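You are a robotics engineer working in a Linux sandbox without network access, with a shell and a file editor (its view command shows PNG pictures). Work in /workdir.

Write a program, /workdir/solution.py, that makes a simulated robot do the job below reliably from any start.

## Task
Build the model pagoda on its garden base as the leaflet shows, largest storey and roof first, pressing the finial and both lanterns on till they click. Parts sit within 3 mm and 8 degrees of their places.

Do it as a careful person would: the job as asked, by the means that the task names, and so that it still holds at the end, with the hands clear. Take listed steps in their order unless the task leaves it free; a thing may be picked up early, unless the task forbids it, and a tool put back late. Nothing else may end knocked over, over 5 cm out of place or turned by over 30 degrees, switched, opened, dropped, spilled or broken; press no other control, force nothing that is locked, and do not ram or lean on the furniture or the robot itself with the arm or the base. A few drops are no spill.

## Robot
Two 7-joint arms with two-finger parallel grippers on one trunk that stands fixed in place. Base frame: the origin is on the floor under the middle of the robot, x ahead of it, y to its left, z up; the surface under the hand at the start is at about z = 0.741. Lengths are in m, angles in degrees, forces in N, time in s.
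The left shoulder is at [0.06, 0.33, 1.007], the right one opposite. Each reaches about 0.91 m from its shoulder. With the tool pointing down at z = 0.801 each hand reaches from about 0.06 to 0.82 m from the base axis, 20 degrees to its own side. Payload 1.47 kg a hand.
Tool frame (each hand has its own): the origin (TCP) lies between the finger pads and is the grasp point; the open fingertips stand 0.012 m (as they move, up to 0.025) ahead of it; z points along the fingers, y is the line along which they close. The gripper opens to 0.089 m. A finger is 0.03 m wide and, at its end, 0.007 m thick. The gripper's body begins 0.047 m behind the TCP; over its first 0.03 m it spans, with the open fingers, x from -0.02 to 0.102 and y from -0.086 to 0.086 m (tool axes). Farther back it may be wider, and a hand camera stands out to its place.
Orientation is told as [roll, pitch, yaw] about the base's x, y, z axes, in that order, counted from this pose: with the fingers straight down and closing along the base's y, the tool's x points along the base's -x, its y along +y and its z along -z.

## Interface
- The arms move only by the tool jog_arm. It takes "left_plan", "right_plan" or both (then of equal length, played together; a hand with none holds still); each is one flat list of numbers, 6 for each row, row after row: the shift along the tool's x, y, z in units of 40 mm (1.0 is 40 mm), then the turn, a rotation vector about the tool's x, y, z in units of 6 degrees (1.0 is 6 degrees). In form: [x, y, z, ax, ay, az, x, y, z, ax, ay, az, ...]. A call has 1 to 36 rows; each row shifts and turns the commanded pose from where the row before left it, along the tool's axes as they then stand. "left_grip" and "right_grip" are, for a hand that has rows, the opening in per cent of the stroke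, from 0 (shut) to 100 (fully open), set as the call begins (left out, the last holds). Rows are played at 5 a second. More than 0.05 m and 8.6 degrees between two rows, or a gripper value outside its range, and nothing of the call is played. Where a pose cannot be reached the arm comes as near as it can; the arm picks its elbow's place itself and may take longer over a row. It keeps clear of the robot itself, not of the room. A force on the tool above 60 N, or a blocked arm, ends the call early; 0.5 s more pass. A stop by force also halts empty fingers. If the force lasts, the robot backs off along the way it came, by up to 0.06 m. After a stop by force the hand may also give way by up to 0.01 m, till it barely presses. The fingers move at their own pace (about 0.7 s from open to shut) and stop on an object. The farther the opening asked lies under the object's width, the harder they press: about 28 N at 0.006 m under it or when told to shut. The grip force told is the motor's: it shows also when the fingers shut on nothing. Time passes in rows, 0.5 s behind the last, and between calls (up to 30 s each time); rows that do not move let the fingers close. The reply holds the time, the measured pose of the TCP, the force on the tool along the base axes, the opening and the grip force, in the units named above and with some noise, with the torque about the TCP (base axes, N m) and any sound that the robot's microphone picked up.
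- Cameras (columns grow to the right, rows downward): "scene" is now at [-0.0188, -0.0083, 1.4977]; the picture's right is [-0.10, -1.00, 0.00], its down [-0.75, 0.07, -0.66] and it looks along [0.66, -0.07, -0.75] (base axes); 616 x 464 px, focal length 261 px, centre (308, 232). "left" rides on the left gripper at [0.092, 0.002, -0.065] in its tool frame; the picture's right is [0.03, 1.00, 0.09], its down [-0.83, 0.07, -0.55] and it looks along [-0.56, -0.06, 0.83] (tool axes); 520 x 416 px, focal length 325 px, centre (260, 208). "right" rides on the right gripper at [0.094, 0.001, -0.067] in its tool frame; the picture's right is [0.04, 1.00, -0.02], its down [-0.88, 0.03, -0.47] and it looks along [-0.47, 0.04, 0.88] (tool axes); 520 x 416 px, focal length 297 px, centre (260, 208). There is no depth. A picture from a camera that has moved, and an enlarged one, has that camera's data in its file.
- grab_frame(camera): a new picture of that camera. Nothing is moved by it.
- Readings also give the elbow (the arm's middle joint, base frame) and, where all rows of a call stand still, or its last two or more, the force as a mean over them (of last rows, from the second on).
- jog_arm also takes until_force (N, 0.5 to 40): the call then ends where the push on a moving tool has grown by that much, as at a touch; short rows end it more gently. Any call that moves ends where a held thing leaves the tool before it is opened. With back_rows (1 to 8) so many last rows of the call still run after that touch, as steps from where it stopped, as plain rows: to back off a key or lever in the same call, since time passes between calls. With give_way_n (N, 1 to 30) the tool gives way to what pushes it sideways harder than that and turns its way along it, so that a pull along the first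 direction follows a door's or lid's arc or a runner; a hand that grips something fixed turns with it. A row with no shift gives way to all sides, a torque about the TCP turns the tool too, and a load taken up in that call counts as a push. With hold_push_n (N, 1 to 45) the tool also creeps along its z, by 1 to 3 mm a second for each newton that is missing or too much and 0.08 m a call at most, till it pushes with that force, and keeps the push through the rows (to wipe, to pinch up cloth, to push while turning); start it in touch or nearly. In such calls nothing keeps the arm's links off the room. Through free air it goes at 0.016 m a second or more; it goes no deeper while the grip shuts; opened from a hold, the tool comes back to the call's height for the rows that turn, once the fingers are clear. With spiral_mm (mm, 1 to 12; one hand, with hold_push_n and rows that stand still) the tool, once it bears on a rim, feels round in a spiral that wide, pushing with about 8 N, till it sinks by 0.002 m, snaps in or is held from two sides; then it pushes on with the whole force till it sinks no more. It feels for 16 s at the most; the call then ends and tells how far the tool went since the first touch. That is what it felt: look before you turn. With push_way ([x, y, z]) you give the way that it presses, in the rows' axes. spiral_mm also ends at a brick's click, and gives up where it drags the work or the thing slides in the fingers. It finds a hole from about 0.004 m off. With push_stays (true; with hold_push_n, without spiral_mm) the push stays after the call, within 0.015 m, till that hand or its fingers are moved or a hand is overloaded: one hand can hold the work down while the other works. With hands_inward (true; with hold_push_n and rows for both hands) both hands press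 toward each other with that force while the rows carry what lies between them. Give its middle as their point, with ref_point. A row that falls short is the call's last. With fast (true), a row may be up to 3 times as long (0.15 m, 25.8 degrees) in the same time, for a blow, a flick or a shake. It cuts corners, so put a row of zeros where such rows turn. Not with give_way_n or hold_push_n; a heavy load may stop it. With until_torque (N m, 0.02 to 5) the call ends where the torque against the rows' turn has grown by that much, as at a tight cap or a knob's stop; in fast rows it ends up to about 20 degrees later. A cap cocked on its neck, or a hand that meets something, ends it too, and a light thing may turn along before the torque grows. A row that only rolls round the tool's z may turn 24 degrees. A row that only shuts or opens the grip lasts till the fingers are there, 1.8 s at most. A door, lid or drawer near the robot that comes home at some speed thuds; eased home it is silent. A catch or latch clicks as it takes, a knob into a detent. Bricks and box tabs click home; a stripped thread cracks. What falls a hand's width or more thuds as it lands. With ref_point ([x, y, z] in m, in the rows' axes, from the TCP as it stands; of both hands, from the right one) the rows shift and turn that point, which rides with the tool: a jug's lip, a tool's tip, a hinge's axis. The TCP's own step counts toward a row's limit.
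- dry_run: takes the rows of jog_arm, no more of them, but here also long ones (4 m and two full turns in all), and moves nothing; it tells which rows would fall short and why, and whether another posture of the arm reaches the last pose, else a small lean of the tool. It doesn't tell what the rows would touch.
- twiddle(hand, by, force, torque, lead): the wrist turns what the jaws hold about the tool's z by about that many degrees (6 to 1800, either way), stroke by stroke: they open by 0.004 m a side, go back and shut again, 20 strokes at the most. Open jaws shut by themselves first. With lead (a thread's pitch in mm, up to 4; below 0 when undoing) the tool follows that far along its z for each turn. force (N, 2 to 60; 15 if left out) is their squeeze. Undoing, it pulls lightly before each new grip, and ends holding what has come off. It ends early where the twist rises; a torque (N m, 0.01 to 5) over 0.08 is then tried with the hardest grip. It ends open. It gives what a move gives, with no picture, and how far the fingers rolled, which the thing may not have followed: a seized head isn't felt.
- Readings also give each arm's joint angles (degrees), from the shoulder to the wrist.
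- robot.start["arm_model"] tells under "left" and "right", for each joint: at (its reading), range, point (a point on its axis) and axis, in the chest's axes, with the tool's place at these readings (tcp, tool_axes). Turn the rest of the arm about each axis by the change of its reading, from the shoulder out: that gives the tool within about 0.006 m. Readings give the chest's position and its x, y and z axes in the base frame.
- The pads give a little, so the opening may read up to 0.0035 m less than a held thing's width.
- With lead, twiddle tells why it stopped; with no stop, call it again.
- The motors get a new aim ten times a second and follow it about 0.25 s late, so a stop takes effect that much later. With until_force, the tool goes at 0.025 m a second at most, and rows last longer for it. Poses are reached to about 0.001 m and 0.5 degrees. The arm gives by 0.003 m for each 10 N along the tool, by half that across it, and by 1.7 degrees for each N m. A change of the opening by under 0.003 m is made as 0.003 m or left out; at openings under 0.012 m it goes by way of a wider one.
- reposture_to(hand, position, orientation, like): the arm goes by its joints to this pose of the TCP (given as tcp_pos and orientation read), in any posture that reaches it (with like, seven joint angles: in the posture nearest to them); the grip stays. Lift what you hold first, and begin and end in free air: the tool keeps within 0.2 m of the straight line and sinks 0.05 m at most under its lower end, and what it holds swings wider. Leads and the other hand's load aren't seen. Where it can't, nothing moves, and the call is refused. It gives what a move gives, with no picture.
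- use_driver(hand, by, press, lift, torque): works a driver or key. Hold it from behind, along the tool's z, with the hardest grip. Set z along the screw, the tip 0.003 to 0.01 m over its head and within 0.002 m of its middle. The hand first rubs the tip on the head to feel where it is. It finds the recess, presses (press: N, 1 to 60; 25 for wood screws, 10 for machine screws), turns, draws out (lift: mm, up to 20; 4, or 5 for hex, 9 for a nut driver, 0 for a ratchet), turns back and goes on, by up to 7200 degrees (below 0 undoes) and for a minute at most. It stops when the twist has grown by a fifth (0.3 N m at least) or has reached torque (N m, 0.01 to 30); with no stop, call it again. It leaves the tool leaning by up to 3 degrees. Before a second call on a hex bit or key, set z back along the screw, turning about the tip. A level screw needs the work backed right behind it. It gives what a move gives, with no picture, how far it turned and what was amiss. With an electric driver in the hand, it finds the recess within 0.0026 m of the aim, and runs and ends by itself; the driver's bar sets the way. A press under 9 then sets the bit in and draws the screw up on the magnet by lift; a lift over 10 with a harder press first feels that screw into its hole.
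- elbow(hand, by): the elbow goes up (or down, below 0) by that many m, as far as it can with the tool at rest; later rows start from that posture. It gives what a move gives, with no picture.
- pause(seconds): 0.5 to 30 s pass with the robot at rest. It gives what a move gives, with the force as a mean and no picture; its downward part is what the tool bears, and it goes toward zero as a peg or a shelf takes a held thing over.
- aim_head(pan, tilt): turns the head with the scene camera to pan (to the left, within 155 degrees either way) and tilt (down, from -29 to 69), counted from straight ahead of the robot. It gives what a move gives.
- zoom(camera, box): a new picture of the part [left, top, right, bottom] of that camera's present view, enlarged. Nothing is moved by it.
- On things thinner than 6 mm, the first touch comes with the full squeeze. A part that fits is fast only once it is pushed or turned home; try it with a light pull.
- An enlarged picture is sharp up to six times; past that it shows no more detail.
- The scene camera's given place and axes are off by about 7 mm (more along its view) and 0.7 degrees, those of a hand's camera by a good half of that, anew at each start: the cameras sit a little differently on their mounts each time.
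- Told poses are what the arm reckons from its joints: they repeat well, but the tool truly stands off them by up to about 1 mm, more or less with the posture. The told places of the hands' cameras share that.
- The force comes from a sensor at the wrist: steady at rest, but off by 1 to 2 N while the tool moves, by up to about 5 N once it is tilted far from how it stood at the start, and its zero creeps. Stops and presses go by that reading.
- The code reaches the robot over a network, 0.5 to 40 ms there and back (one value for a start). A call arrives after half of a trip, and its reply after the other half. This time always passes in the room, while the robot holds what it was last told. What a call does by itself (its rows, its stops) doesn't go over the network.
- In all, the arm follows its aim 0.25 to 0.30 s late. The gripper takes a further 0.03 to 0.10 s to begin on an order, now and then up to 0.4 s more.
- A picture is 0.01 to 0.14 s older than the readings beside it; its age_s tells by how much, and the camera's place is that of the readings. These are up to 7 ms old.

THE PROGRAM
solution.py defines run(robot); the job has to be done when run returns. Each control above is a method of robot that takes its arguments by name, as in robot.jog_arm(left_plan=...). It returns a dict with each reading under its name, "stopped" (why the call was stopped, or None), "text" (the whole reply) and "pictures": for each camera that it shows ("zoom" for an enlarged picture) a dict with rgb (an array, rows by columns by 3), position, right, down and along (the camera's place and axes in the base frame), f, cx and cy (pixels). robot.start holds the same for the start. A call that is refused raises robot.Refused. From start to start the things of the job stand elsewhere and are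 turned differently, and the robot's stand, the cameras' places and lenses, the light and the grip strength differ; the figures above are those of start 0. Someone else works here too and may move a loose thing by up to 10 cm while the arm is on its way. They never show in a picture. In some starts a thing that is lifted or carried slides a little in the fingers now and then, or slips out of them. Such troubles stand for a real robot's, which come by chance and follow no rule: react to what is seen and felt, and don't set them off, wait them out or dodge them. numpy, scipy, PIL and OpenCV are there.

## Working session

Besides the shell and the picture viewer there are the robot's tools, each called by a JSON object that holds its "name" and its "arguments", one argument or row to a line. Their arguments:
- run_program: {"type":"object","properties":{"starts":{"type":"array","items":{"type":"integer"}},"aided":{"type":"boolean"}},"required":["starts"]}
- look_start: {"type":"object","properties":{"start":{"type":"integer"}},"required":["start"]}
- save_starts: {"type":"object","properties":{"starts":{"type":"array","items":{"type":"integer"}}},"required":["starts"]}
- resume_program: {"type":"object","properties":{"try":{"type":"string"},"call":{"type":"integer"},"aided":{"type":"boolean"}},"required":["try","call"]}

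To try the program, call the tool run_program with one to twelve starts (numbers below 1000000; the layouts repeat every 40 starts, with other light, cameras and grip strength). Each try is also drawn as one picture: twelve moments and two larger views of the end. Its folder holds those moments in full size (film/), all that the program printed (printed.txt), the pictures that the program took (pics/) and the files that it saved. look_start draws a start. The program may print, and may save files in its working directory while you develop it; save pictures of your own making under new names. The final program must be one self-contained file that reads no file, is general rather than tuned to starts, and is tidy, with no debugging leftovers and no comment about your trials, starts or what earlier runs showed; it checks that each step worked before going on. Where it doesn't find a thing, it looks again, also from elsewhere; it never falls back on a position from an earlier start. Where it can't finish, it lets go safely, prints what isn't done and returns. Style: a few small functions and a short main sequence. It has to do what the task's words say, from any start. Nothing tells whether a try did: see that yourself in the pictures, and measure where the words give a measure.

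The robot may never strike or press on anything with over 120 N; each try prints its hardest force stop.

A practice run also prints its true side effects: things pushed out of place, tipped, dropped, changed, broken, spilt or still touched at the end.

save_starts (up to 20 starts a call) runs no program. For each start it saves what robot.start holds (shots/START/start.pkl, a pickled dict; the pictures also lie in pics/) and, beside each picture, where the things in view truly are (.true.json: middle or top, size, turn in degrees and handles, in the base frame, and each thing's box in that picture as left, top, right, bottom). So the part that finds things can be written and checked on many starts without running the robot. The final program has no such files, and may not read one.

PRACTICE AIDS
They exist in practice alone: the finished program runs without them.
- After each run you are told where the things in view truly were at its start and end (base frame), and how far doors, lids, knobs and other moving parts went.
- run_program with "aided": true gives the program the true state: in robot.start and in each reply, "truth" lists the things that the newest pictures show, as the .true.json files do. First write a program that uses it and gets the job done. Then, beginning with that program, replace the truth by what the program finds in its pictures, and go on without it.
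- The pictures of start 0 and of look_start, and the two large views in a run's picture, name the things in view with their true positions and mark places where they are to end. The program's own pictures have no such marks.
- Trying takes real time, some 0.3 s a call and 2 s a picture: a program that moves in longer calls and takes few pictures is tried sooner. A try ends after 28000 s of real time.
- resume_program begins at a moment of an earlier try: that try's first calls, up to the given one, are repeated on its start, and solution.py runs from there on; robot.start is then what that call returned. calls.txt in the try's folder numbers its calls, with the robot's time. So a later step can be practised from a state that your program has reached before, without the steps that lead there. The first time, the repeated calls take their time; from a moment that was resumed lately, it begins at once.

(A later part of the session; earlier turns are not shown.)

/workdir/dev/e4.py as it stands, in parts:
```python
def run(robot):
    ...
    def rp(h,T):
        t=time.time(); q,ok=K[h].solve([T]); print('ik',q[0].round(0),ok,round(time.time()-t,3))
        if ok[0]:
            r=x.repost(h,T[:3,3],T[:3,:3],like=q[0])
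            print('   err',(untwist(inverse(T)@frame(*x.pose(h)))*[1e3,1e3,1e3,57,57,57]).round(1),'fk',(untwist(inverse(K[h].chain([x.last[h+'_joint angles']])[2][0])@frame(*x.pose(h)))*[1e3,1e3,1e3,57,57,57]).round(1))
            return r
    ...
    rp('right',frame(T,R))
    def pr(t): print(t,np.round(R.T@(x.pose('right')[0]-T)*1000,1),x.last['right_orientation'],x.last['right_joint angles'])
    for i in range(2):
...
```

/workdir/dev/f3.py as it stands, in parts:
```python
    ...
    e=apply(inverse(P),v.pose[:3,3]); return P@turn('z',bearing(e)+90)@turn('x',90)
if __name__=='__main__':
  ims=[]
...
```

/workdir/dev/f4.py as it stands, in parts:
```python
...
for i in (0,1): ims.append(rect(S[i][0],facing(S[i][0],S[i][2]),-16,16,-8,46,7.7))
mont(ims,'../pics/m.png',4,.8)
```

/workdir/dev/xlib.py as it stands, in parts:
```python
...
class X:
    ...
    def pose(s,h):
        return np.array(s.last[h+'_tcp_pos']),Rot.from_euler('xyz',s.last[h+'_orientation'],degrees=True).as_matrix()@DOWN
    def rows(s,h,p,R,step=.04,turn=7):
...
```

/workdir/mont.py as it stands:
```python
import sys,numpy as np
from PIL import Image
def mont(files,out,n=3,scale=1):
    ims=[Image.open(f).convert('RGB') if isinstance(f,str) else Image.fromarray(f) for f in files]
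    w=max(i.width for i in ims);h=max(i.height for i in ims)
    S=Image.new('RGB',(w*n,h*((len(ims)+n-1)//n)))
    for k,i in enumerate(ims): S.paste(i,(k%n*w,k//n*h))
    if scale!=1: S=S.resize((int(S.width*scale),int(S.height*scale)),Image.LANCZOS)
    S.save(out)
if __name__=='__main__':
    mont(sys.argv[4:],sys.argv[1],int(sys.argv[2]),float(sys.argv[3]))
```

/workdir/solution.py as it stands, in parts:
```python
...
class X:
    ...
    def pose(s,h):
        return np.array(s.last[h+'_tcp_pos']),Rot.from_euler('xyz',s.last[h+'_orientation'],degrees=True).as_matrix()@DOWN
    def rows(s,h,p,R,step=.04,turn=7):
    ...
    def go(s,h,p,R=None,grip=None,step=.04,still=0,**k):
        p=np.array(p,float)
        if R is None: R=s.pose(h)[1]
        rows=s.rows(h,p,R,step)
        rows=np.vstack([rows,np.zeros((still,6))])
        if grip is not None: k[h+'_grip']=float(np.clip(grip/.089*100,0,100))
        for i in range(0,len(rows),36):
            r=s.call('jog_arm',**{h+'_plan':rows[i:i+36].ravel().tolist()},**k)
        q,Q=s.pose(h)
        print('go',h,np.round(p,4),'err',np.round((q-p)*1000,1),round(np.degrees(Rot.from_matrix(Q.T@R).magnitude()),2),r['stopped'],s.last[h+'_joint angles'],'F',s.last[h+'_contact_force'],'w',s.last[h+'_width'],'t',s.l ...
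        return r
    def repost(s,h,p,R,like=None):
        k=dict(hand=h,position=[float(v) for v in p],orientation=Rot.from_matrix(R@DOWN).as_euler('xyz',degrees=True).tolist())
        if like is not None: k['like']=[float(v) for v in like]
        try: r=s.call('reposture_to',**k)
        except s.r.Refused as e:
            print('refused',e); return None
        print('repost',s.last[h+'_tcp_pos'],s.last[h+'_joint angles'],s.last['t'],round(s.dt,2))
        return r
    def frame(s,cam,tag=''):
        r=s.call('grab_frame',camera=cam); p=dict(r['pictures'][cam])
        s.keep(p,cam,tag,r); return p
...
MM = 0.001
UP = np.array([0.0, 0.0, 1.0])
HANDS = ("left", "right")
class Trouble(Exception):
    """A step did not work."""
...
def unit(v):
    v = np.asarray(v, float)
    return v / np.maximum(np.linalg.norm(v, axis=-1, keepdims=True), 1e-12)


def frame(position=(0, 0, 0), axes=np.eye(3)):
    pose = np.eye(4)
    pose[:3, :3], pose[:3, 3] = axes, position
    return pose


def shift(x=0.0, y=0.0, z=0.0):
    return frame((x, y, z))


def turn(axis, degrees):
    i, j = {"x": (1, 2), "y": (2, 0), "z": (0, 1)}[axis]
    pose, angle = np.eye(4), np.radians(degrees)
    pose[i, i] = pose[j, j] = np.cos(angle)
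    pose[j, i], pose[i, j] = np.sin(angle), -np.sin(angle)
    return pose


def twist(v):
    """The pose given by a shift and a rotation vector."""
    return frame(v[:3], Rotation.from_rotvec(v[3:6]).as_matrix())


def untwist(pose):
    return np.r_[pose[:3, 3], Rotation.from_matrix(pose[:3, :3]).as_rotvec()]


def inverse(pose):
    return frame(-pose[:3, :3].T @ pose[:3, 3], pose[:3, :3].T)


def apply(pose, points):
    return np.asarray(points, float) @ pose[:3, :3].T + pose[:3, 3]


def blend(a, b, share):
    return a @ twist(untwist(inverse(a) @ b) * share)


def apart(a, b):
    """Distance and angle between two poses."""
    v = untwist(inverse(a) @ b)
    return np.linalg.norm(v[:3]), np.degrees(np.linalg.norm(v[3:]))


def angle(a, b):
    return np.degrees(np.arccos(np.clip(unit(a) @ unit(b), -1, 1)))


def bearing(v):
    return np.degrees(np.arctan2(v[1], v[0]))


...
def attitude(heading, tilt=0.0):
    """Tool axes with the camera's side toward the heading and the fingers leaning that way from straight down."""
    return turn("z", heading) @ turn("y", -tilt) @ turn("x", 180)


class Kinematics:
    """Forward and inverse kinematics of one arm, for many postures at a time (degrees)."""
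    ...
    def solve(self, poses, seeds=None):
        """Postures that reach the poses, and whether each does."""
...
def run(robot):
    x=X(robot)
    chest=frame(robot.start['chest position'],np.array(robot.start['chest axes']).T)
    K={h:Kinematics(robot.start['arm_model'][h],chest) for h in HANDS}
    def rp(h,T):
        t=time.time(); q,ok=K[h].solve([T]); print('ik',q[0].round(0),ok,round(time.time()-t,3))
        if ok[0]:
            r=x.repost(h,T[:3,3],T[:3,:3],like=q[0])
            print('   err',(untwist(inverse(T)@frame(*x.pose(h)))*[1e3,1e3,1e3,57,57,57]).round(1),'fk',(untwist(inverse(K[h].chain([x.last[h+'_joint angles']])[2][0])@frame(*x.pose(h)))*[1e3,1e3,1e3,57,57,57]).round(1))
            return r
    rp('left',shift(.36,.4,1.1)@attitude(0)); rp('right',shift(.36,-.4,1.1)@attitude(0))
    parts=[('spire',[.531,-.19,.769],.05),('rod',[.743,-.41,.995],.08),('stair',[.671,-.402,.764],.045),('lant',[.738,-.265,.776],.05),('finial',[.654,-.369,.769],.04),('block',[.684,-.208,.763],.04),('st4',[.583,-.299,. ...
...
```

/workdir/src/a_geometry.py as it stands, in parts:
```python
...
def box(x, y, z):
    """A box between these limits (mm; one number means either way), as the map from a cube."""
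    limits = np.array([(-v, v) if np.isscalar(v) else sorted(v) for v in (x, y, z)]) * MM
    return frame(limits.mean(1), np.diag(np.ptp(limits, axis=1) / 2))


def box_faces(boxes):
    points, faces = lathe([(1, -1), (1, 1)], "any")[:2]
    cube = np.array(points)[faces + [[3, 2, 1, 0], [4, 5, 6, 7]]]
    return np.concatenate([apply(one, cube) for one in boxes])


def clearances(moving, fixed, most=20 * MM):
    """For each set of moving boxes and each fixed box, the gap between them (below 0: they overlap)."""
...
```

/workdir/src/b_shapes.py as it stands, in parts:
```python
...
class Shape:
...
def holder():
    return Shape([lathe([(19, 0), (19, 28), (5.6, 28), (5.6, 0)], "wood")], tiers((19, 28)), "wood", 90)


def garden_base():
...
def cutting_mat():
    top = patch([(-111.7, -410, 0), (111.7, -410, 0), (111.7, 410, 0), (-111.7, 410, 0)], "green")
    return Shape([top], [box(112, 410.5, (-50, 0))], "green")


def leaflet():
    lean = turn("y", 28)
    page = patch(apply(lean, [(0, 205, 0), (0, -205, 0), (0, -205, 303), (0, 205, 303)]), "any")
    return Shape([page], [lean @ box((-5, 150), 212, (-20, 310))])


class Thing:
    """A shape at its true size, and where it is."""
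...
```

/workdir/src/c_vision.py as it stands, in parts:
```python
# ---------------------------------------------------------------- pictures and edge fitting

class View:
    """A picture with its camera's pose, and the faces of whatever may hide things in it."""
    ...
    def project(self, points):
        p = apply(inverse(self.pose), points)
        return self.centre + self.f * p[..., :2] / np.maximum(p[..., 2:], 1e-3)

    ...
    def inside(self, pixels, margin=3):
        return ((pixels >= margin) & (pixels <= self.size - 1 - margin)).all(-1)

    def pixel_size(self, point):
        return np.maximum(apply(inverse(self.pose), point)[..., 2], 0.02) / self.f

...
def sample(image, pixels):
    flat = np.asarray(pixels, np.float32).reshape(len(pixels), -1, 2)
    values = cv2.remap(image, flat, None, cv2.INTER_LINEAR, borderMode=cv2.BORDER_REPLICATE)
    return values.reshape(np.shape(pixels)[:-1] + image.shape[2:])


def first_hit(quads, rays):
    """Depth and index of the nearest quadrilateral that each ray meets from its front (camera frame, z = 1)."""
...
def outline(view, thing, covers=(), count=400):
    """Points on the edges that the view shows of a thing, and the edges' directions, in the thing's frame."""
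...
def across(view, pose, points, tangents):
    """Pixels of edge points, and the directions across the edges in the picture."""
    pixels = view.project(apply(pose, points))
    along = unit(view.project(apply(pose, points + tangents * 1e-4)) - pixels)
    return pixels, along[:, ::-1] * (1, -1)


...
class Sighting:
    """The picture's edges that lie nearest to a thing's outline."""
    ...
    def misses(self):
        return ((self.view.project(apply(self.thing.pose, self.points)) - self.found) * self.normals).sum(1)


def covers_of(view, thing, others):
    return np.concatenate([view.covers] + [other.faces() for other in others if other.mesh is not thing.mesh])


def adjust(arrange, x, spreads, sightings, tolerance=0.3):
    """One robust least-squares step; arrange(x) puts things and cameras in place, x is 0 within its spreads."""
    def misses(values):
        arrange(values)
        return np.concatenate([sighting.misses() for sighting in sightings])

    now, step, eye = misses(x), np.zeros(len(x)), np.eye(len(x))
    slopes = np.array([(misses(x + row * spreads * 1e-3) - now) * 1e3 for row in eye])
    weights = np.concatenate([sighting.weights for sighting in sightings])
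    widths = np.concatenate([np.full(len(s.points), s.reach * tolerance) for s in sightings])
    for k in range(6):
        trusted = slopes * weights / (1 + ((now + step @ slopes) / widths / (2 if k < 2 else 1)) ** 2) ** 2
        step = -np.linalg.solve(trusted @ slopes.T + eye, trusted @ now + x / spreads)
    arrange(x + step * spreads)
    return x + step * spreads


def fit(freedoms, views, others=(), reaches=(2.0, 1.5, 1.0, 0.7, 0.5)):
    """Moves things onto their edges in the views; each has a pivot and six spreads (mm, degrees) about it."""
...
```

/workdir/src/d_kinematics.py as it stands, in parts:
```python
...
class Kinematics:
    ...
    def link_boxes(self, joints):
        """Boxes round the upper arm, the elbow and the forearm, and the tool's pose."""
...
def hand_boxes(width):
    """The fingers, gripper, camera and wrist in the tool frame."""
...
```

View /workdir/pics/m.png

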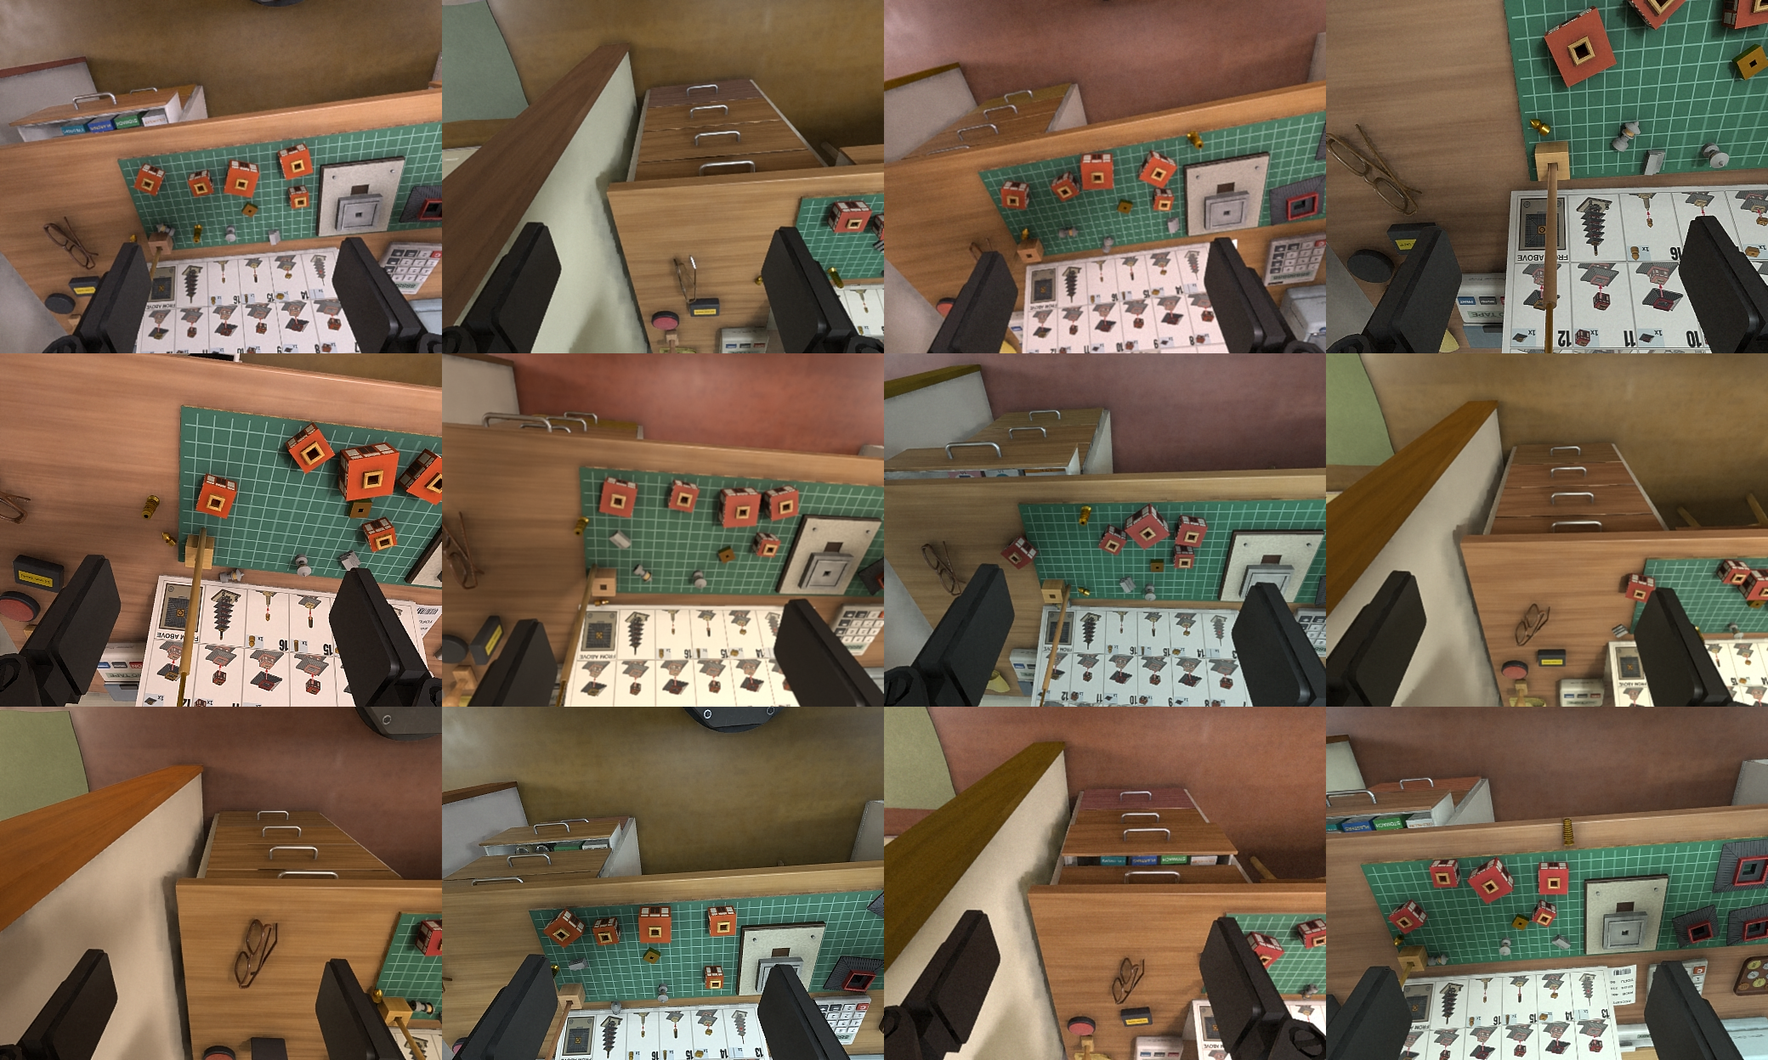

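```bash
cd /workdir && cat > src/c_vmatch.py <<'E'
# ---------------------------------------------------------------- recognising things

# Colours against the plinth's grey: log red/green, log blue/green, log brightness, then the spread of each.
PALETTE = {
    "green": (-0.7, -0.2, -0.6, 0.3, 0.15, 0.5), "desk": (0.45, -0.4, -0.2, 0.15, 0.15, 0.5),
    "orange": (1.0, -0.45, -0.4, 0.25, 0.35, 0.6), "red": (1.0, -0.2, -0.7, 0.3, 0.3, 0.6),
    "gold": (0.35, -1.3, -0.9, 0.2, 0.5, 0.8), "wood": (0.3, -0.6, -0.1, 0.15, 0.2, 0.5),
    "stone": (0, 0, -0.3, 0.12, 0.1, 0.5), "slate": (0, 0.05, -0.9, 0.15, 0.12, 0.4),
    "gravel": (0.05, -0.1, 0.1, 0.1, 0.1, 0.4), "white": (0.05, -0.15, -0.1, 0.15, 0.15, 0.5)}
WAYS = 8


def likeness(view, rgb, colours):
    """How well each pixel suits each of the colours (0 to 1)."""
    red, green, blue = np.moveaxis(np.log(rgb / view.white + 0.05).astype(np.float32), -1, 0)
    features = np.stack([red - green, blue - green, (red + green) / 2], -1)[..., None, :]
    palette = np.float32([PALETTE[colour] for colour in colours])
    return 1 / (1 + ((((features - palette[:, :3]) / palette[:, 3:]) ** 2).sum(-1) / 5) ** 2)


def evidence(view, colours):
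    """Per pixel: how clear an edge runs there in each direction, then its likeness to each colour."""
    dx, dy = (cv2.Sobel(view.tones, -1, k, 1 - k, scale=1 / 8) for k in (1, 0))
    xx, xy, yy = ((a * b).sum(2, keepdims=True) for a, b in ((dx, dx), (dx, dy), (dy, dy)))
    cos, sin = (f(np.arange(WAYS, dtype=np.float32) * np.pi / WAYS) for f in (np.cos, np.sin))
    slope = xx * cos ** 2 + 2 * xy * cos * sin + yy * sin ** 2
    edges = slope / (slope + 25 + 8 * (xx + yy - slope))
    return np.concatenate([edges, likeness(view, cv2.blur(view.rgb, (3, 3)), colours)], 2)


def template(view, thing, covers, colours):
    """Where in the view's evidence the thing's edges and colours are to be looked up."""
    pixels, normals = across(view, thing.pose, *outline(view, thing, covers, 150))
    ways = np.round(np.arctan2(normals[:, 1], normals[:, 0]) / np.pi * WAYS) % WAYS
    corners = view.project(thing.points())
    grid = np.stack(np.meshgrid(*np.linspace(corners.min(0), corners.max(0), 12)[1:-1].T), -1).reshape(-1, 2)
    faces = first_hit(apply(inverse(view.pose), np.concatenate([thing.faces(), covers])),
                      np.c_[(grid - view.centre) / view.f, np.ones(len(grid))])[1]
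    names = np.r_[thing.mesh.colours, ["any"] * (len(covers) + 1)][faces]
    keep = (names != "any") & view.inside(grid)
    return np.c_[pixels, ways], np.c_[grid[keep], WAYS + np.searchsorted(colours, names[keep])]


def match(thing, views, poses, offsets, pixel_size, others=()):
    """Of these poses, each shifted by any of the offsets, the one that the views bear out best, with its score."""
    centre, colours = apply(poses[0], thing.middle), sorted(set(thing.mesh.colours) - {"any"} | {"green"})
    half = int(1.5 * (thing.radius + np.linalg.norm(offsets, axis=1).max()) / pixel_size) + 4
    strides = np.array([1, 2 * half + 1]) * (WAYS + len(colours))
    sums, counts = np.zeros((len(poses), 2, len(offsets))), np.zeros((len(poses), 2, 1))
    for view in views:
        if view.inside(view.project(centre)):
            crop = view.crop(centre, pixel_size, half)
            table, covers = evidence(crop, colours).ravel(), covers_of(crop, thing.at(poses[0]), others)
            moves, back = np.unique(np.round(crop.project(centre + offsets) - half) @ strides, return_inverse=True)
            for k, pose in enumerate(poses):
                for kind, spots in enumerate(template(crop, thing.at(pose), covers, colours)):
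                    places = moves[:, None] + np.round(spots[:, :2]) @ strides + spots[:, 2]
                    sums[k, kind] += table.take(places.astype(int), mode="clip").sum(1)[back]
                    counts[k, kind] += len(spots)
    edges, tints = np.moveaxis((sums + 3) / (counts + 10), 1, 0)
    scores = edges * np.sqrt(tints)
    k, j = np.unravel_index(scores.argmax(), scores.shape)
    return scores[k, j], frame(offsets[j]) @ poses[k]


def ball(radius, step, rise=0.0):
    """Offsets on a grid, out to the radius sideways and to the rise up and down."""
    flat, tall = (np.arange(-int(r / step), int(r / step) + 1) * step for r in (radius, rise))
    grid = np.stack(np.meshgrid(flat, flat, tall), -1).reshape(-1, 3)
    return grid[np.hypot(*grid.T[:2]) <= radius * 1.01]


def about(thing, motion):
    """The thing's pose after a turn about its centre, in the base frame's axes."""
    return frame(thing.centre()) @ motion @ frame(-thing.centre()) @ thing.pose
E
python3 - <<'E'
s=open('/workdir/src/c_vision.py').read()
a=s.index('def covers_of'); b=s.index('def adjust')
s=s[:a]+'''def covers_of(view, thing, others):
    """The faces, of the robot and of other things, that lie near the line of sight to a thing."""
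    eye, centre = view.pose[:3, 3], thing.centre()
    near = [other.faces() for other in others if other.mesh is not thing.mesh and other.pose is not None
            and np.linalg.norm(np.cross(other.centre() - eye, unit(centre - eye))) < other.radius + thing.radius]
    return np.concatenate([view.covers] + near)


'''+s[b:]
open('/workdir/src/c_vision.py','w').write(s)
E
cat > src/e_robot.py <<'E'
# ---------------------------------------------------------------- the robot

def camera_pose(picture):
    axes = np.c_[picture["right"], picture["down"], picture["along"]]
    return frame(picture["position"], Rotation.from_matrix(axes).as_matrix())


class Rig:
    """The robot with its latest readings, and the things known to be round it."""

    def __init__(self, robot):
        self.robot, self.readings, self.things = robot, dict(robot.start), []
        self.arms = [Arm(self, hand) for hand in HANDS]
        self.head = Camera(self, "scene")

    def call(self, control, **arguments):
        try:
            reply = getattr(self.robot, control)(**arguments)
        except self.robot.Refused as refusal:
            raise Trouble(f"{control} was refused: {refusal}") from None
        self.readings.update(reply)
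        for arm in self.arms:
            if arm.load:
                arm.load.pose = arm.pose @ arm.hold
        return reply

    def obstacles(self, without=()):
        return np.concatenate([t.pose @ t.boxes for t in self.things if t.pose is not None and t not in without])


class Camera:
    def __init__(self, rig, name):
        self.rig, self.name, self.correction, self.white = rig, name, np.eye(4), np.full(3, 150.0)
        self.first = rig.readings["pictures"][name]
        self.size = np.array(np.shape(self.first["rgb"])[1::-1])

    def view(self, picture):
        covers = box_faces(np.concatenate([arm.boxes() for arm in self.rig.arms]))
        return View(np.asarray(picture["rgb"], np.uint8), camera_pose(picture) @ self.correction, picture["f"],
                    np.array([picture["cx"], picture["cy"]]) - 0.5, self.white, covers)

    def enlarged(self, corner, size):
        limits = [int(v) for v in np.round(np.r_[corner, corner + size])]
        return self.rig.call("zoom", camera=self.name, box=limits)["pictures"]["zoom"]

    def whole(self):
        return self.view(self.rig.call("grab_frame", camera=self.name)["pictures"][self.name])

    def doubled(self):
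        """The whole view, put together from four enlarged quarters."""
        rows = [[self.enlarged(self.size / 2 * (u, v), self.size / 2) for u in (0, 1)] for v in (0, 1)]
        return self.view({**rows[0][0], "rgb": np.vstack([np.hstack([p["rgb"] for p in row]) for row in rows])})

    def close_up(self, whole, point, radius):
        """An enlarged picture of what the present whole view shows within a radius of the point."""
        size = self.size * np.clip(2.2 * radius / whole.pixel_size(point) / self.size[1], 1 / 6, 1)
        return self.view(self.enlarged(np.clip(whole.project(point) - size / 2, 0, self.size - size), size))


class Arm:
    def __init__(self, rig, hand):
        self.rig, self.hand, self.camera = rig, hand, Camera(rig, hand)
        chest = frame(rig.readings["chest position"], np.array(rig.readings["chest axes"]).T)
        self.kinematics = Kinematics(rig.readings["arm_model"][hand], chest)
        self.side = np.sign(self.kinematics.points[0, 1])
        self.home = frame(self.kinematics.points[0] + (0.3, 0.07 * self.side, 0.1)) @ attitude(0)
        self.mount = inverse(self.pose) @ camera_pose(self.camera.first)
        self.aim, self.load, self.hold = self.pose, None, None

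    def reading(self, name):
        return np.array(self.rig.readings[f"{self.hand}_{name}"])

    @property
    def pose(self):
        axes = Rotation.from_euler("xyz", self.reading("orientation"), degrees=True).as_matrix()
        return frame(self.reading("tcp_pos"), axes) @ turn("y", 180)

    @property
    def other(self):
        return next(arm for arm in self.rig.arms if arm is not self)

    def outward(self, point):
        return bearing(point - self.kinematics.points[0])

    def carried_boxes(self):
        boxes = hand_boxes(self.reading("width"))
        return np.concatenate([boxes, self.hold @ self.load.boxes]) if self.load else boxes

    def boxes(self):
        links = self.kinematics.link_boxes([self.reading("joint angles")])[0][0]
        return np.concatenate([links, self.pose @ hand_boxes(self.reading("width"))])

    def gaps(self, postures):
        """For each posture, the gap between each obstacle and the arm with its load; and the tool's pose."""
        links, tools = self.kinematics.link_boxes(postures)
        moving = np.concatenate([links, tools[:, None] @ self.carried_boxes()], 1)
        return np.c_[clearances(moving, self.rig.obstacles([self.load])),
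                     clearances(moving, self.other.boxes(), 40 * MM) - 20 * MM], tools

    def route(self, goal, posture):
        """Poses and postures by which the joints can go to the goal without coming near anything."""
        nodes = [(self.pose, self.reading("joint angles")), (goal, posture)]
        for pose, seed in nodes[:2]:
            exits = [shift(-back, 0, up) @ pose for back in (0, 0.1, 0.2) for up in (0.04, 0.1, 0.2, 0.3)]
            exits += [shift(0, aside, 0.1) @ pose for aside in (-0.12, 0.12)]
            nodes += [node[:2] for node in zip(exits, *self.kinematics.solve(exits, seed)) if node[2]]
        nodes.append((self.home, self.kinematics.solve([self.home])[0][0]))
        end_gaps, ends = self.gaps([nodes[0][1], posture])

        def length(a, b):
            return apart(nodes[a][0], nodes[b][0])[0] + 0.003 * np.abs(nodes[a][1] - nodes[b][1]).max()

        def free(a, b):
            gaps, tools = self.gaps(np.linspace(nodes[a][1], nodes[b][1], 2 + int(length(a, b) / 0.012)))
            away = np.linalg.norm(tools[:, None, :2, 3] - ends[:, :2, 3], axis=2)[..., None]
            return (gaps >= np.minimum(15 * MM, (end_gaps - 1.5 * MM + 0.1 * away).min(1))).all()

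        queue, left = [(0.0, 0.0, [0])], set(range(len(nodes)))
        while queue:
            _, cost, path = heapq.heappop(queue)
            if path[-1] in left and (len(path) == 1 or free(*path[-2:])):
                if path[-1] == 1:
                    return [nodes[k] for k in path[1:]]
                left.remove(path[-1])
                for k in left:
                    onward = cost + length(path[-1], k) + 0.05
                    heapq.heappush(queue, (onward + length(k, 1), onward, path + [k]))
        raise Trouble(f"the {self.hand} arm finds no free way")

    def travel(self, goal):
        """Goes to a pose through free air."""
        postures, reached = self.kinematics.solve([goal])
        if not reached[0]:
            raise Trouble(f"the {self.hand} arm cannot reach there")
        if np.any(np.greater(apart(self.pose, goal), (2 * MM, 1))):
            for pose, posture in self.route(goal, postures[0]):
                self.reposture(pose, posture)

    def reposture(self, pose, posture):
        angles = Rotation.from_matrix((pose @ turn("y", 180))[:3, :3]).as_euler("xyz", degrees=True)
        reply = self.rig.call("reposture_to", hand=self.hand, position=pose[:3, 3].tolist(),
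                              orientation=angles.tolist(), like=posture.tolist())
        self.aim = self.pose
        if np.any(np.greater(apart(self.pose, pose), (5 * MM, 2))):
            raise Trouble(f"the {self.hand} arm stopped on its way: {reply['stopped']}")
        self.aim = pose

    def slide(self, goal, step=20 * MM, rest=0, **options):
        """Goes straight to a pose in rows of this length; tells why it was stopped, if it was."""
        distance, degrees = apart(self.aim, goal)
        count = int(np.clip(np.ceil(max(distance / step, degrees / 4)), 1, 36 - rest))
        poses = [blend(self.aim, goal, min(1, k / count)) for k in range(count + rest + 1)]
        rows = np.array([untwist(inverse(a) @ b) for a, b in zip(poses, poses[1:])])
        options[f"{self.hand}_plan"] = (rows / np.repeat([40 * MM, np.radians(6)], 3)).ravel().tolist()
        stopped = self.rig.call("jog_arm", **options)["stopped"]
        astray = stopped or apart(goal, self.pose)[0] > 2 * MM
        self.aim = self.pose if astray else blend(goal, self.pose, 0.4)
        return stopped

    def grip(self, width):
        self.slide(self.aim, rest=1, **{f"{self.hand}_grip": float(np.clip(width / 0.089 * 100, 0, 100))})

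    def looking_at(self, point, tool, distance, below=0.0):
        """The pose with these tool axes from which the camera sees the point so far below its picture's middle."""
        return frame(point - apply(tool @ self.mount @ turn("x", -below), UP * distance)) @ tool

    def first_free(self, poses, margin=15 * MM):
        """Goes to the first of these poses that is within reach and clear; tells whether there was one."""
        postures, reached = self.kinematics.solve(poses)
        for k in np.flatnonzero(reached):
            if self.gaps(postures[k:k + 1])[0].min() >= margin:
                self.travel(poses[k])
                return True
        return False
E
cat > src/f_setup.py <<'E'
# ---------------------------------------------------------------- finding the work and truing the cameras

DESK_HEIGHT = 0.748
MAT_MIDDLE = -40.3


def plan_view(view, pose, x, y, step):
    """The view's colours on a grid in the x-y plane of a pose, with the grid's points."""
    grid = np.stack(np.meshgrid(np.arange(*x, step), np.arange(*y, step), [0.0], indexing="ij"), -1)[:, :, 0]
    points = apply(pose, grid)
    pixels = view.project(points)
    return sample(cv2.blur(view.rgb, (3, 3)), pixels) * view.inside(pixels)[..., None], points


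def mat_guess(view):
    """The greenest oblong of the mat's size at desk height, and the share of it that is green."""
    best = (0.0, None)
    for yaw in range(-20, 21):
        level = shift(0.55, 0, DESK_HEIGHT) @ turn("z", yaw)
        rgb, points = plan_view(view, level, (-0.4, 0.45), (-0.8, 0.8), 5 * MM)
        green = (rgb[..., 1] > 1.15 * rgb[..., 0] + 3) & (rgb[..., 1] > 0.95 * rgb[..., 2])
        share = cv2.blur(cv2.blur(np.float32(green), (163, 45)), (9, 5))
        if share.max() > best[0]:
            best = (share.max(), frame(points.reshape(-1, 3)[share.argmax()], level[:3, :3]))
    return best


def balance(camera, view, base):
    """Takes the plinth's grey as the camera's measure of colour."""
    spots = [(x, y, 24.8) for x in (-20, -15, -10, 10, 15, 20) for y in range(-20, 21, 5)]
    camera.white[:] = np.median(sample(view.rgb, view.project(apply(base.pose, np.array(spots) * base.mm))), 0)


def spot_base(base, view, reach, yaws):
    """Where one view shows the garden base near its present pose, and how surely."""
    found = base.at(match(base, [view], [about(base, turn("z", yaw)) for yaw in yaws], ball(reach, 1.5 * MM), 1.5 * MM)[1])
    fit([(found, found.pose, (10, 10, 20, 1, 1, 3))], [view], reaches=(4, 3, 3, 2, 1.5, 1, 1))
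    return match(found, [view], [found.pose], np.zeros((1, 3)), 0.8 * MM)


def find_base(rig):
    """The garden base as the head camera sees it."""
    base = Thing("garden base", garden_base())
    for pan in (0, 25, -25):
        rig.call("aim_head", pan=pan, tilt=49)
        whole = rig.head.whole()
        share, mat = mat_guess(whole)
        if share > 0.3:
            base.pose = mat @ shift(-MAT_MIDDLE * MM)
            view = rig.head.close_up(whole, base.centre(), 0.17)
            balance(rig.head, view, base)
            score, base.pose = spot_base(base, view, 0.06, range(-6, 7, 2))
            if score > 0.3:
                balance(rig.head, view, base)
                return base, view
    raise Trouble("the garden base is not to be seen")


def views_of_base(arm, base):
    """Close-ups of the base from several sides, each with the pose at which it shows the base."""
    centre, looks, seen = base.centre(), [], base
    for heading, tilt, below in ((0, 60, 0), (0, 25, 0), (-75, 0, 5), (0, -15, 10), (75, 0, 5)):
        tool = attitude(arm.outward(centre) + heading * arm.side, tilt)
        if arm.first_free([arm.looking_at(centre, tool, distance, below) for distance in (0.2, 0.24, 0.28, 0.34, 0.4)]):
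            view = arm.camera.close_up(arm.camera.whole(), centre, 0.09)
            balance(arm.camera, view, seen)
            score, pose = spot_base(seen, view, 0.04, (-2, 0, 2))
            DBG('base', arm.hand, heading, tilt, score, pose)
            if score > 0.3:
                seen = base.at(pose)
                looks.append((arm.camera, view, pose))
    if len(looks) < 3:
        raise Trouble(f"the {arm.hand} camera does not see the garden base well")
    return looks


def calibrate(base, looks):
    """Finds how the cameras truly sit, together with the base's pose and the kit's scale."""
    cameras = list(dict.fromkeys(camera for camera, _, _ in looks))
    eyes, start = [view.pose for _, view, _ in looks], looks[-1][2]
    start = frame(start[:3, 3]) @ turn("z", bearing(start[:3, 0]))
    spreads = np.r_[0.05, [0.03] * 3, 0.001, 0.001, 0.05, ([0.005] * 3 + [0.01] * 3) * len(cameras),
                    [0.3 * MM] * 3 * len(looks)]

    def arrange(x):
        base.pose = start @ twist(x[1:7])
        for k, camera in enumerate(cameras):
            camera.correction = twist(x[7 + 6 * k:])
        for (camera, view, _), eye, offset in zip(looks, eyes, x[-3 * len(looks):].reshape(-1, 3)):
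            view.pose = frame(offset) @ eye @ camera.correction
            view.pose[:3, 3] = base.pose[:3, 3] + (view.pose[:3, 3] - base.pose[:3, 3]) / (1 + x[0])

    x, sightings = np.zeros(len(spreads)), [Sighting(view, base.at(pose), (), 0.7 * MM) for _, view, pose in looks]
    for tolerance in (100, 10, 1):
        x = adjust(arrange, x, spreads, sightings, tolerance)
    for reach in (1.0, 0.7, 0.5):
        sightings = [Sighting(view, base, (), reach * MM) for _, view, _ in looks]
        x = adjust(arrange, x, spreads, sightings)
    DBG('calib', 1 + x[0], base.pose, x[7:25] * 1000, x[25:] * 1000, [s.clear.mean() for s in sightings], [np.median(np.abs(s.misses())) for s in sightings])
    if min(sighting.clear.mean() for sighting in sightings) < 0.3:
        raise Trouble("the cameras do not agree on the garden base")
    return 1 + x[0]


def surroundings():
    """Room kept free round the mat for the desk and what else stands on it."""
    boxes = [box((-160, 500), 900, (-700, -7)), box((-420, -160), 900, (-700, -35)),
             box((135, 230), (-60, 900), (-7, 25)), box((230, 500), 900, (-7, 160)), box((430, 500), 900, (0, 900)),
             box((-100, 230), (480, 900), (-7, 130)), box((-100, 230), (-900, -540), (-7, 45)),
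             box((-420, 500), (-900, -780), (-700, 900))]
    return Shape(cutting_mat().pieces, boxes)


def furnish(base, scale):
    """The things that stand round the garden base, where they usually are."""
    def near(x, y, z):
        return base.pose @ shift(*np.multiply((x, y, z), scale * MM))

    return [Thing("desk", surroundings(), scale, near(MAT_MIDDLE, 0, 0)),
            Thing("mat", cutting_mat(), scale, near(MAT_MIDDLE, 0, 0)),
            Thing("leaflet", leaflet(), scale, near(100, -272, -7)),
            Thing("holder", holder(), scale, near(36.6, -386.5, 0))]


def get_ready(rig):
    """Raises both hands, finds the garden base and trues the cameras on it."""
    for arm in rig.arms:
        arm.slide(shift(z=max(0, arm.home[2, 3] - arm.pose[2, 3])) @ arm.pose, 30 * MM)
    for arm in rig.arms:
        arm.reposture(arm.home, arm.kinematics.solve([arm.home])[0][0])
    base, view = find_base(rig)
    unknown = Shape(base.shape.pieces, [box(200, 550, (0, 55)), box((-10, 90), (-440, -330), (0, 290))])
    rig.things = furnish(base, 1.0) + [Thing("parts", unknown, 1.0, base.pose)]
    looks = [(rig.head, view, base.pose)]
    for arm in rig.arms:
        looks += views_of_base(arm, base)
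        arm.travel(arm.home)
    scale = calibrate(base, looks)
    rig.things = furnish(base, scale) + rig.things[-1:]
    return Thing(base.name, base.shape, scale, base.pose)


def overview(arm, mat):
    """Two views from high above this arm's half of the mat."""
    views = []
    for y in (0.17, 0.37):
        spot = apply(mat.pose, (0, y * arm.side, 0))
        poses = [arm.looking_at(spot, attitude(bearing(mat.pose[:3, 0]), tilt), distance, -5)
                 for distance in (0.38, 0.42, 0.46, 0.5) for tilt in (40, 50)]
        if arm.first_free(poses):
            views.append(arm.camera.doubled())
    return views
E
cat > dev/dbg.py <<'E'
import time as _time, pickle as _pickle, os as _os
def _fmt(a):
    if isinstance(a,np.ndarray) and a.shape==(4,4):
        return '<%.1f %.1f %.1f y%.1f t%.1f>'%(*(a[:3,3]*1000),bearing(a[:3,0]),angle(a[:3,2],UP))
    if isinstance(a,(float,np.floating)): return '%.3f'%a
    if isinstance(a,(list,tuple,np.ndarray)):
        if isinstance(a,np.ndarray) and a.ndim==0: return '%.4f'%a
        return '['+' '.join(('%.2f'%v if isinstance(v,(float,np.floating)) else _fmt(v)) for v in a)+']'
    return str(a)
_T0=_time.time()
def DBG(*a): print('%4d'%(_time.time()-_T0),*[_fmt(v) for v in a])
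def PACK(v): return dict(jpg=cv2.imencode('.png',v.rgb)[1],pose=v.pose,f=v.f,centre=v.centre,white=v.white,covers=v.covers)
def UNPACK(d): return View(cv2.imdecode(d['jpg'],1),d['pose'],d['f'],d['centre'],d['white'],d['covers'])
def SAVE(n,o): _pickle.dump(o,open(n+'.pkl','wb'))
E
cat > dev/m_survey.py <<'E'
def run(robot):
    rig=Rig(robot)
    base=get_ready(rig)
    V=[]
    for arm in rig.arms:
        V+=overview(arm,rig.things[1])
    SAVE('survey',dict(base=base.pose,scale=base.mm/MM,views=[PACK(v) for v in V],t=rig.readings['t']))
    print(' '*1400); DBG('done',rig.readings['t'],base.mm/MM,base.pose,len(V))
E
cat > build.py <<'E'
import sys,glob,re
def source(final=False,extra=()):
    parts=[open(f).read().strip('\n') for f in sorted(glob.glob('/workdir/src/*.py'))]
    s='\n\n\n'.join(parts)+'\n'
    if final: return re.sub(r'^ *(DBG|SNAP|MARK)\(.*\n','',s,flags=re.M)
    return s+'\n\n'+'\n'.join(open('/workdir/dev/'+f+'.py').read() for f in ('dbg',*extra))
if __name__=='__main__':
    a=sys.argv[1:]
    s=source(a==['final'],[] if a==['final'] else a); compile(s,'solution.py','exec'); open('/workdir/solution.py','w').write(s); print(s.count('\n'),'lines')
E
python3 build.py m_survey
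```

```text
988 lines
```

{"name": "run_program", "arguments": {
  "starts": [10],
  "aided": true
}}

```text
start 10: the program crashed; ended at 12 s after 10 calls; force stops 0; side effects: none; picture: runs/010_start10/film.png
truly, at the start (base frame, m): pagoda storey middle [0.576, -0.215, 0.776], turned 110.0 degrees; pagoda roof middle [0.695, 0.243, 0.767], turned -173.0 degrees; pagoda storey middle [0.607, -0.401, 0.773], turned 22.0 degrees; pagoda roof middle [0.697, 0.114, 0.767], turned -89.0 degrees; pagoda storey middle [0.597, -0.141, 0.773], turned -40.0 degrees; pagoda roof middle [0.575, 0.263, 0.767], turned -96.0 degrees; pagoda storey middle [0.583, -0.299, 0.773], turned 17.0 degrees; pagoda roof middle [0.579, 0.151, 0.767], turned 156.0 degrees; pagoda storey middle [0.649, -0.159, 0.773], turned -100.0 degrees; pagoda roof middle [0.735, 0.355, 0.767], turned -99.0 degrees; heart pillar middle [0.743, -0.41, 0.889], turned 60.0 degrees; spire block middle [0.684, -0.208, 0.763], turned -168.0 degrees; ringed spire middle [0.531, -0.19, 0.769], turned -77.0 degrees; stone stair middle [0.671, -0.402, 0.764], turned -172.0 degrees; stone lantern middle [0.738, -0.265, 0.776], turned -146.0 degrees; stone lantern middle [0.714, -0.374, 0.766], turned -103.0 degrees
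truly, at the end (base frame, m): pagoda storey middle [0.576, -0.215, 0.776], turned 110.0 degrees; pagoda roof middle [0.695, 0.243, 0.767], turned -173.0 degrees; pagoda storey middle [0.607, -0.401, 0.773], turned 22.0 degrees; pagoda roof middle [0.697, 0.114, 0.767], turned -89.0 degrees; pagoda storey middle [0.597, -0.141, 0.773], turned -40.0 degrees; pagoda roof middle [0.575, 0.263, 0.767], turned -96.0 degrees; pagoda storey middle [0.583, -0.299, 0.773], turned 17.0 degrees; pagoda roof middle [0.579, 0.151, 0.767], turned 156.0 degrees; pagoda storey middle [0.649, -0.159, 0.773], turned -100.0 degrees; pagoda roof middle [0.735, 0.355, 0.767], turned -99.0 degrees; heart pillar middle [0.743, -0.41, 0.889], turned 60.0 degrees; spire block middle [0.684, -0.208, 0.763], turned -168.0 degrees; ringed spire middle [0.531, -0.19, 0.769], turned -77.0 degrees; stone stair middle [0.671, -0.402, 0.764], turned -172.0 degrees; stone lantern middle [0.738, -0.265, 0.776], turned -146.0 degrees; stone lantern middle [0.714, -0.374, 0.766], turned -103.0 degrees
  10 base left 0 25 0.164 <686.4 -53.0 763.1 y1.4 t0.2>
Traceback (most recent call last):
  File "solution.py", line 983, in run
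    base=get_ready(rig)
  File "solution.py", line 947, in get_ready
    looks += views_of_base(arm, base)
             ~~~~~~~~~~~~~^^^^^^^^^^^
  File "solution.py", line 884, in views_of_base
    raise Trouble(f"the {arm.hand} camera does not see the garden base well")
<run_path>.Trouble: the left camera does not see the garden base well
```

```bash
cd /workdir && ls -R runs/010_start10 | head -40; cut -c1-200 runs/010_start10/calls.txt; python3 mont.py pics/m.png 2 1 runs/010_start10/pics/00[1-9]*.png runs/010_start10/pics/01*.png; df -h . | tail -1; wc -l src/*
```

```text
runs/010_start10:
calls.txt
film
film.png
pics
printed.txt
solution.py

runs/010_start10/film:
00_0s.png
01_0s.png
02_6s.png
03_6s.png
04_6s.png
05_6s.png
06_10s.png
07_10s.png
08_10s.png
09_10s.png
10_12s.png
11_12s.png

runs/010_start10/pics:
000_left.json
000_left.png
000_right.json
000_right.png
000_scene.json
000_scene.png
007_scene.json
007_scene.png
008_zoom.json
008_zoom.png
010_left.json
010_left.png
011_zoom.json
011_zoom.png
1 1.0 s jog_arm
2 2.1 s jog_arm
3 5.5 s reposture_to
4 9.1 s reposture_to
5 10.1 s aim_head
6 10.2 s grab_frame
7 10.3 s zoom
8 12.4 s reposture_to
9 12.4 s grab_frame
10 12.4 s zoom
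/dev/vda        252G  1.9G   80G   3% /
  150 src/a_geometry.py
  130 src/b_shapes.py
  179 src/c_vision.py
   75 src/c_vmatch.py
   91 src/d_kinematics.py
  174 src/e_robot.py
  152 src/f_setup.py
  951 total
```

View /workdir/pics/m.png

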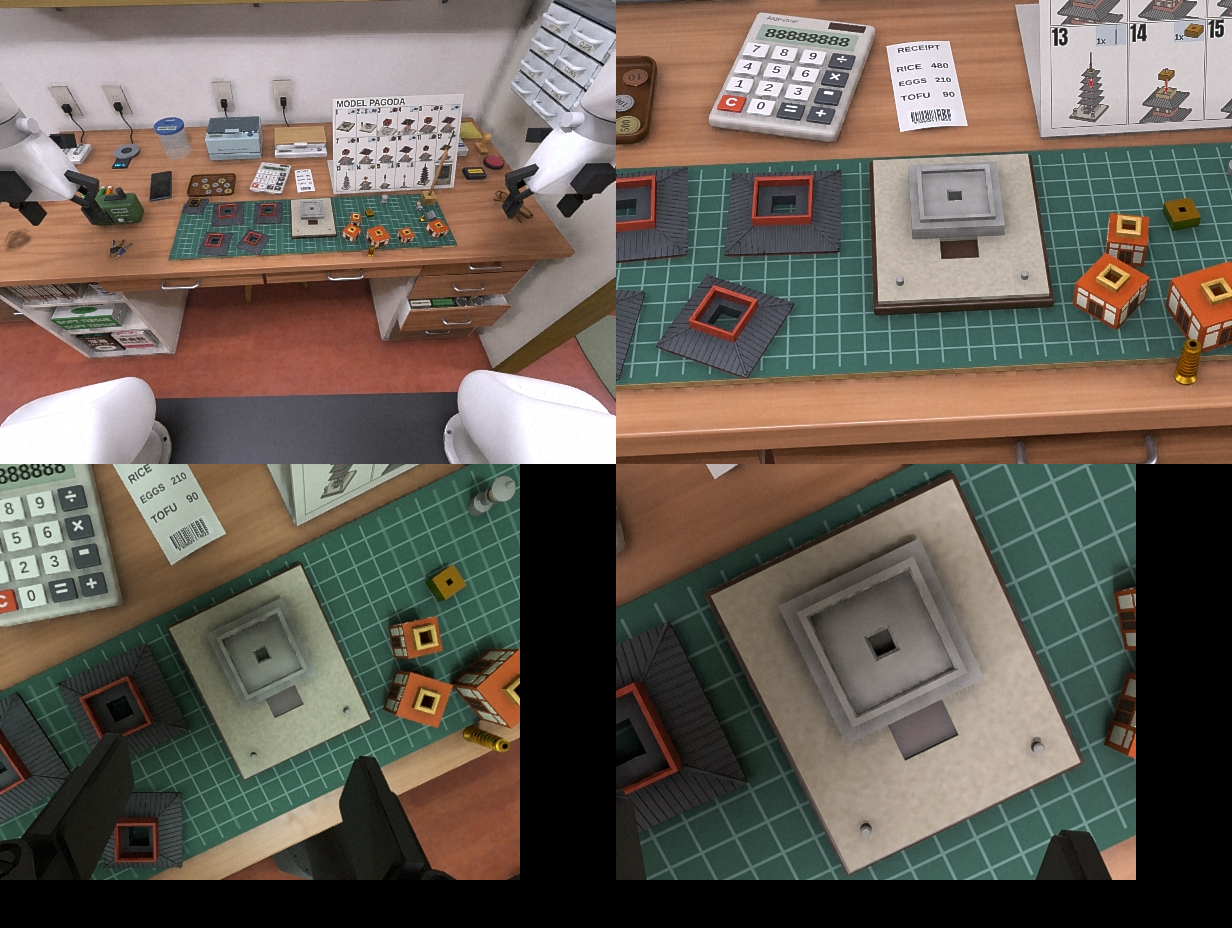

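```bash
cd /workdir && cat > dev/lib.py <<'E'
import sys,json,pickle,glob,time
sys.path.insert(0,'/workdir')
from mont import mont
from build import source
open('/tmp/lib_src.py','w').write(source())
exec(compile(source(),'/tmp/lib_src.py','exec'))
np.set_printoptions(precision=3,suppress=True,linewidth=170)
def picture(f):
    d=json.load(open(f.replace('.png','.json'))); d['rgb']=cv2.imread(f)[...,::-1].copy(); return d
def pview(f,corr=np.eye(4),white=150.):
    p=picture(f); return View(p['rgb'],camera_pose(p)@corr,p['f'],np.array([p['cx'],p['cy']])-.5,np.ones(3)*white,np.zeros((0,4,3)))
def draw(view,things,k=1,others=(),col=(0,255,255),count=1200,img=None):
    img=cv2.resize(view.rgb,None,fx=k,fy=k,interpolation=cv2.INTER_CUBIC if k>=1 else cv2.INTER_AREA) if img is None else img
    for t in things:
        if t.pose is None: continue
        p,_=outline(view,t,covers_of(view,t,others),count)
        for u,v in (view.project(apply(t.pose,p))+.5)*k-.5: img[int(round(v)),int(round(u))]=col
    return img
class Fake:
    class Refused(Exception): pass
    def __init__(s,n): s.start=pickle.load(open(f'/workdir/shots/{n%40}/start.pkl','rb'))
def put(arm,pose,width=None):
    q,ok=arm.kinematics.solve([pose]); R=arm.rig.readings; h=arm.hand
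    R[h+'_tcp_pos']=pose[:3,3]; R[h+'_orientation']=Rotation.from_matrix((pose@turn('y',180))[:3,:3]).as_euler('xyz',degrees=True); R[h+'_joint angles']=q[0]
    if width is not None: R[h+'_width']=width
E
cd dev; cat > t1.py <<'E'
from lib import *
R='../runs/010_start10/pics/'
rig=Rig(Fake(10)); base=Thing('b',garden_base())
w=pview(R+'007_scene.png'); t=time.time(); share,mat=mat_guess(w); DBG(share,mat,time.time()-t)
base.pose=mat@shift(.0403); v=pview(R+'008_zoom.png'); v.white=rig.head.white; balance(rig.head,v,base)
t=time.time();sc,base.pose=spot_base(base,v,.06,range(-6,7,2)); DBG(sc,base.pose,v.white,time.time()-t)
ims=[draw(v,[base])]
v=pview(R+'011_zoom.png')
sc,P=match(base,[v],[about(base,turn('z',a)) for a in(-2,0,2)],ball(.04,.0015),.0015); DBG(sc,P)
ims.append(draw(v,[base.at(P)]))
c=v.crop(base.centre(),.0015,100); E=evidence(c,['gravel','stone']); ims+=[cv2.resize(np.uint8(np.dstack([E[...,:8].max(2)]*3)*255),None,fx=2,fy=2),cv2.resize(np.uint8(E[...,[8,9,9]]*255),None,fx=2,fy=2)]
mont(ims,'../pics/m.png',4,.7)
for a in rig.arms: put(a,a.home)
unknown = Shape(base.shape.pieces, [box(200, 550, (0, 55)), box((-10, 90), (-440, -330), (0, 290))])
rig.things = furnish(base, 1.0) + [Thing("parts", unknown, 1.0, base.pose)]
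arm=rig.arms[0]; centre=base.centre()
for heading, tilt, below in ((0, 60, 0), (0, 25, 0), (-75, 0, 5), (0, -15, 10), (75, 0, 5)):
    tool = attitude(arm.outward(centre) + heading * arm.side, tilt)
    P=[arm.looking_at(centre, tool, distance, below) for distance in (0.2, 0.24, 0.28, 0.34, 0.4)]
    q,ok=arm.kinematics.solve(P); g=arm.gaps(q)[0]; DBG(heading,tilt,P[1],ok,q[1],g.min(1)*1000,g.argmin(1))
E
python3 t1.py
```

```text
   0 0.522 <659.6 9.6 748.0 y5.0 t0.0> 0.149
   0 0.662 <696.9 -13.3 763.1 y3.4 t0.2> [159.00 154.50 151.50] 0.127
   0 0.515 <690.9 -24.5 763.1 y1.4 t0.2>
   0 0 60 <583.6 46.4 874.0 y-29.2 t120.0> [True True True True True] [27.56 27.41 0.22 137.79 -1.71 -45.19 0.38] [-150.15 -138.86 -102.29 -42.47 -34.96] [1 1 1 1 11]
   0 0 25 <649.7 9.4 919.6 y-29.2 t155.0> [True True True True True] [28.30 25.81 0.20 99.88 0.48 29.32 -1.13] [-10.33 20.00 20.00 20.00 20.00] [11 0 0 0 0]
   0 -75 0 <674.1 -62.7 909.8 y-104.2 t180.0> [False False False False False] [32.58 61.03 0.04 38.00 -0.05 90.82 -71.62] [-28.71 20.00 -37.56 -64.53 -64.66] [11 0 11 11 11]
   0 0 -15 <762.7 -49.1 876.7 y-29.2 t165.0> [False False False False False] [28.38 95.28 -0.14 38.00 -0.12 125.00 -0.99] [-251.00 -278.06 -300.05 -326.50 -329.00] [0 0 0 0 0]
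   0 75 0 <701.1 26.4 909.8 y45.8 t180.0> [True False False False False] [25.32 62.41 0.02 38.00 -0.02 87.48 71.11] [-4.58 -14.41 20.00 -67.25 -99.43] [9 9 0 3 3]
```

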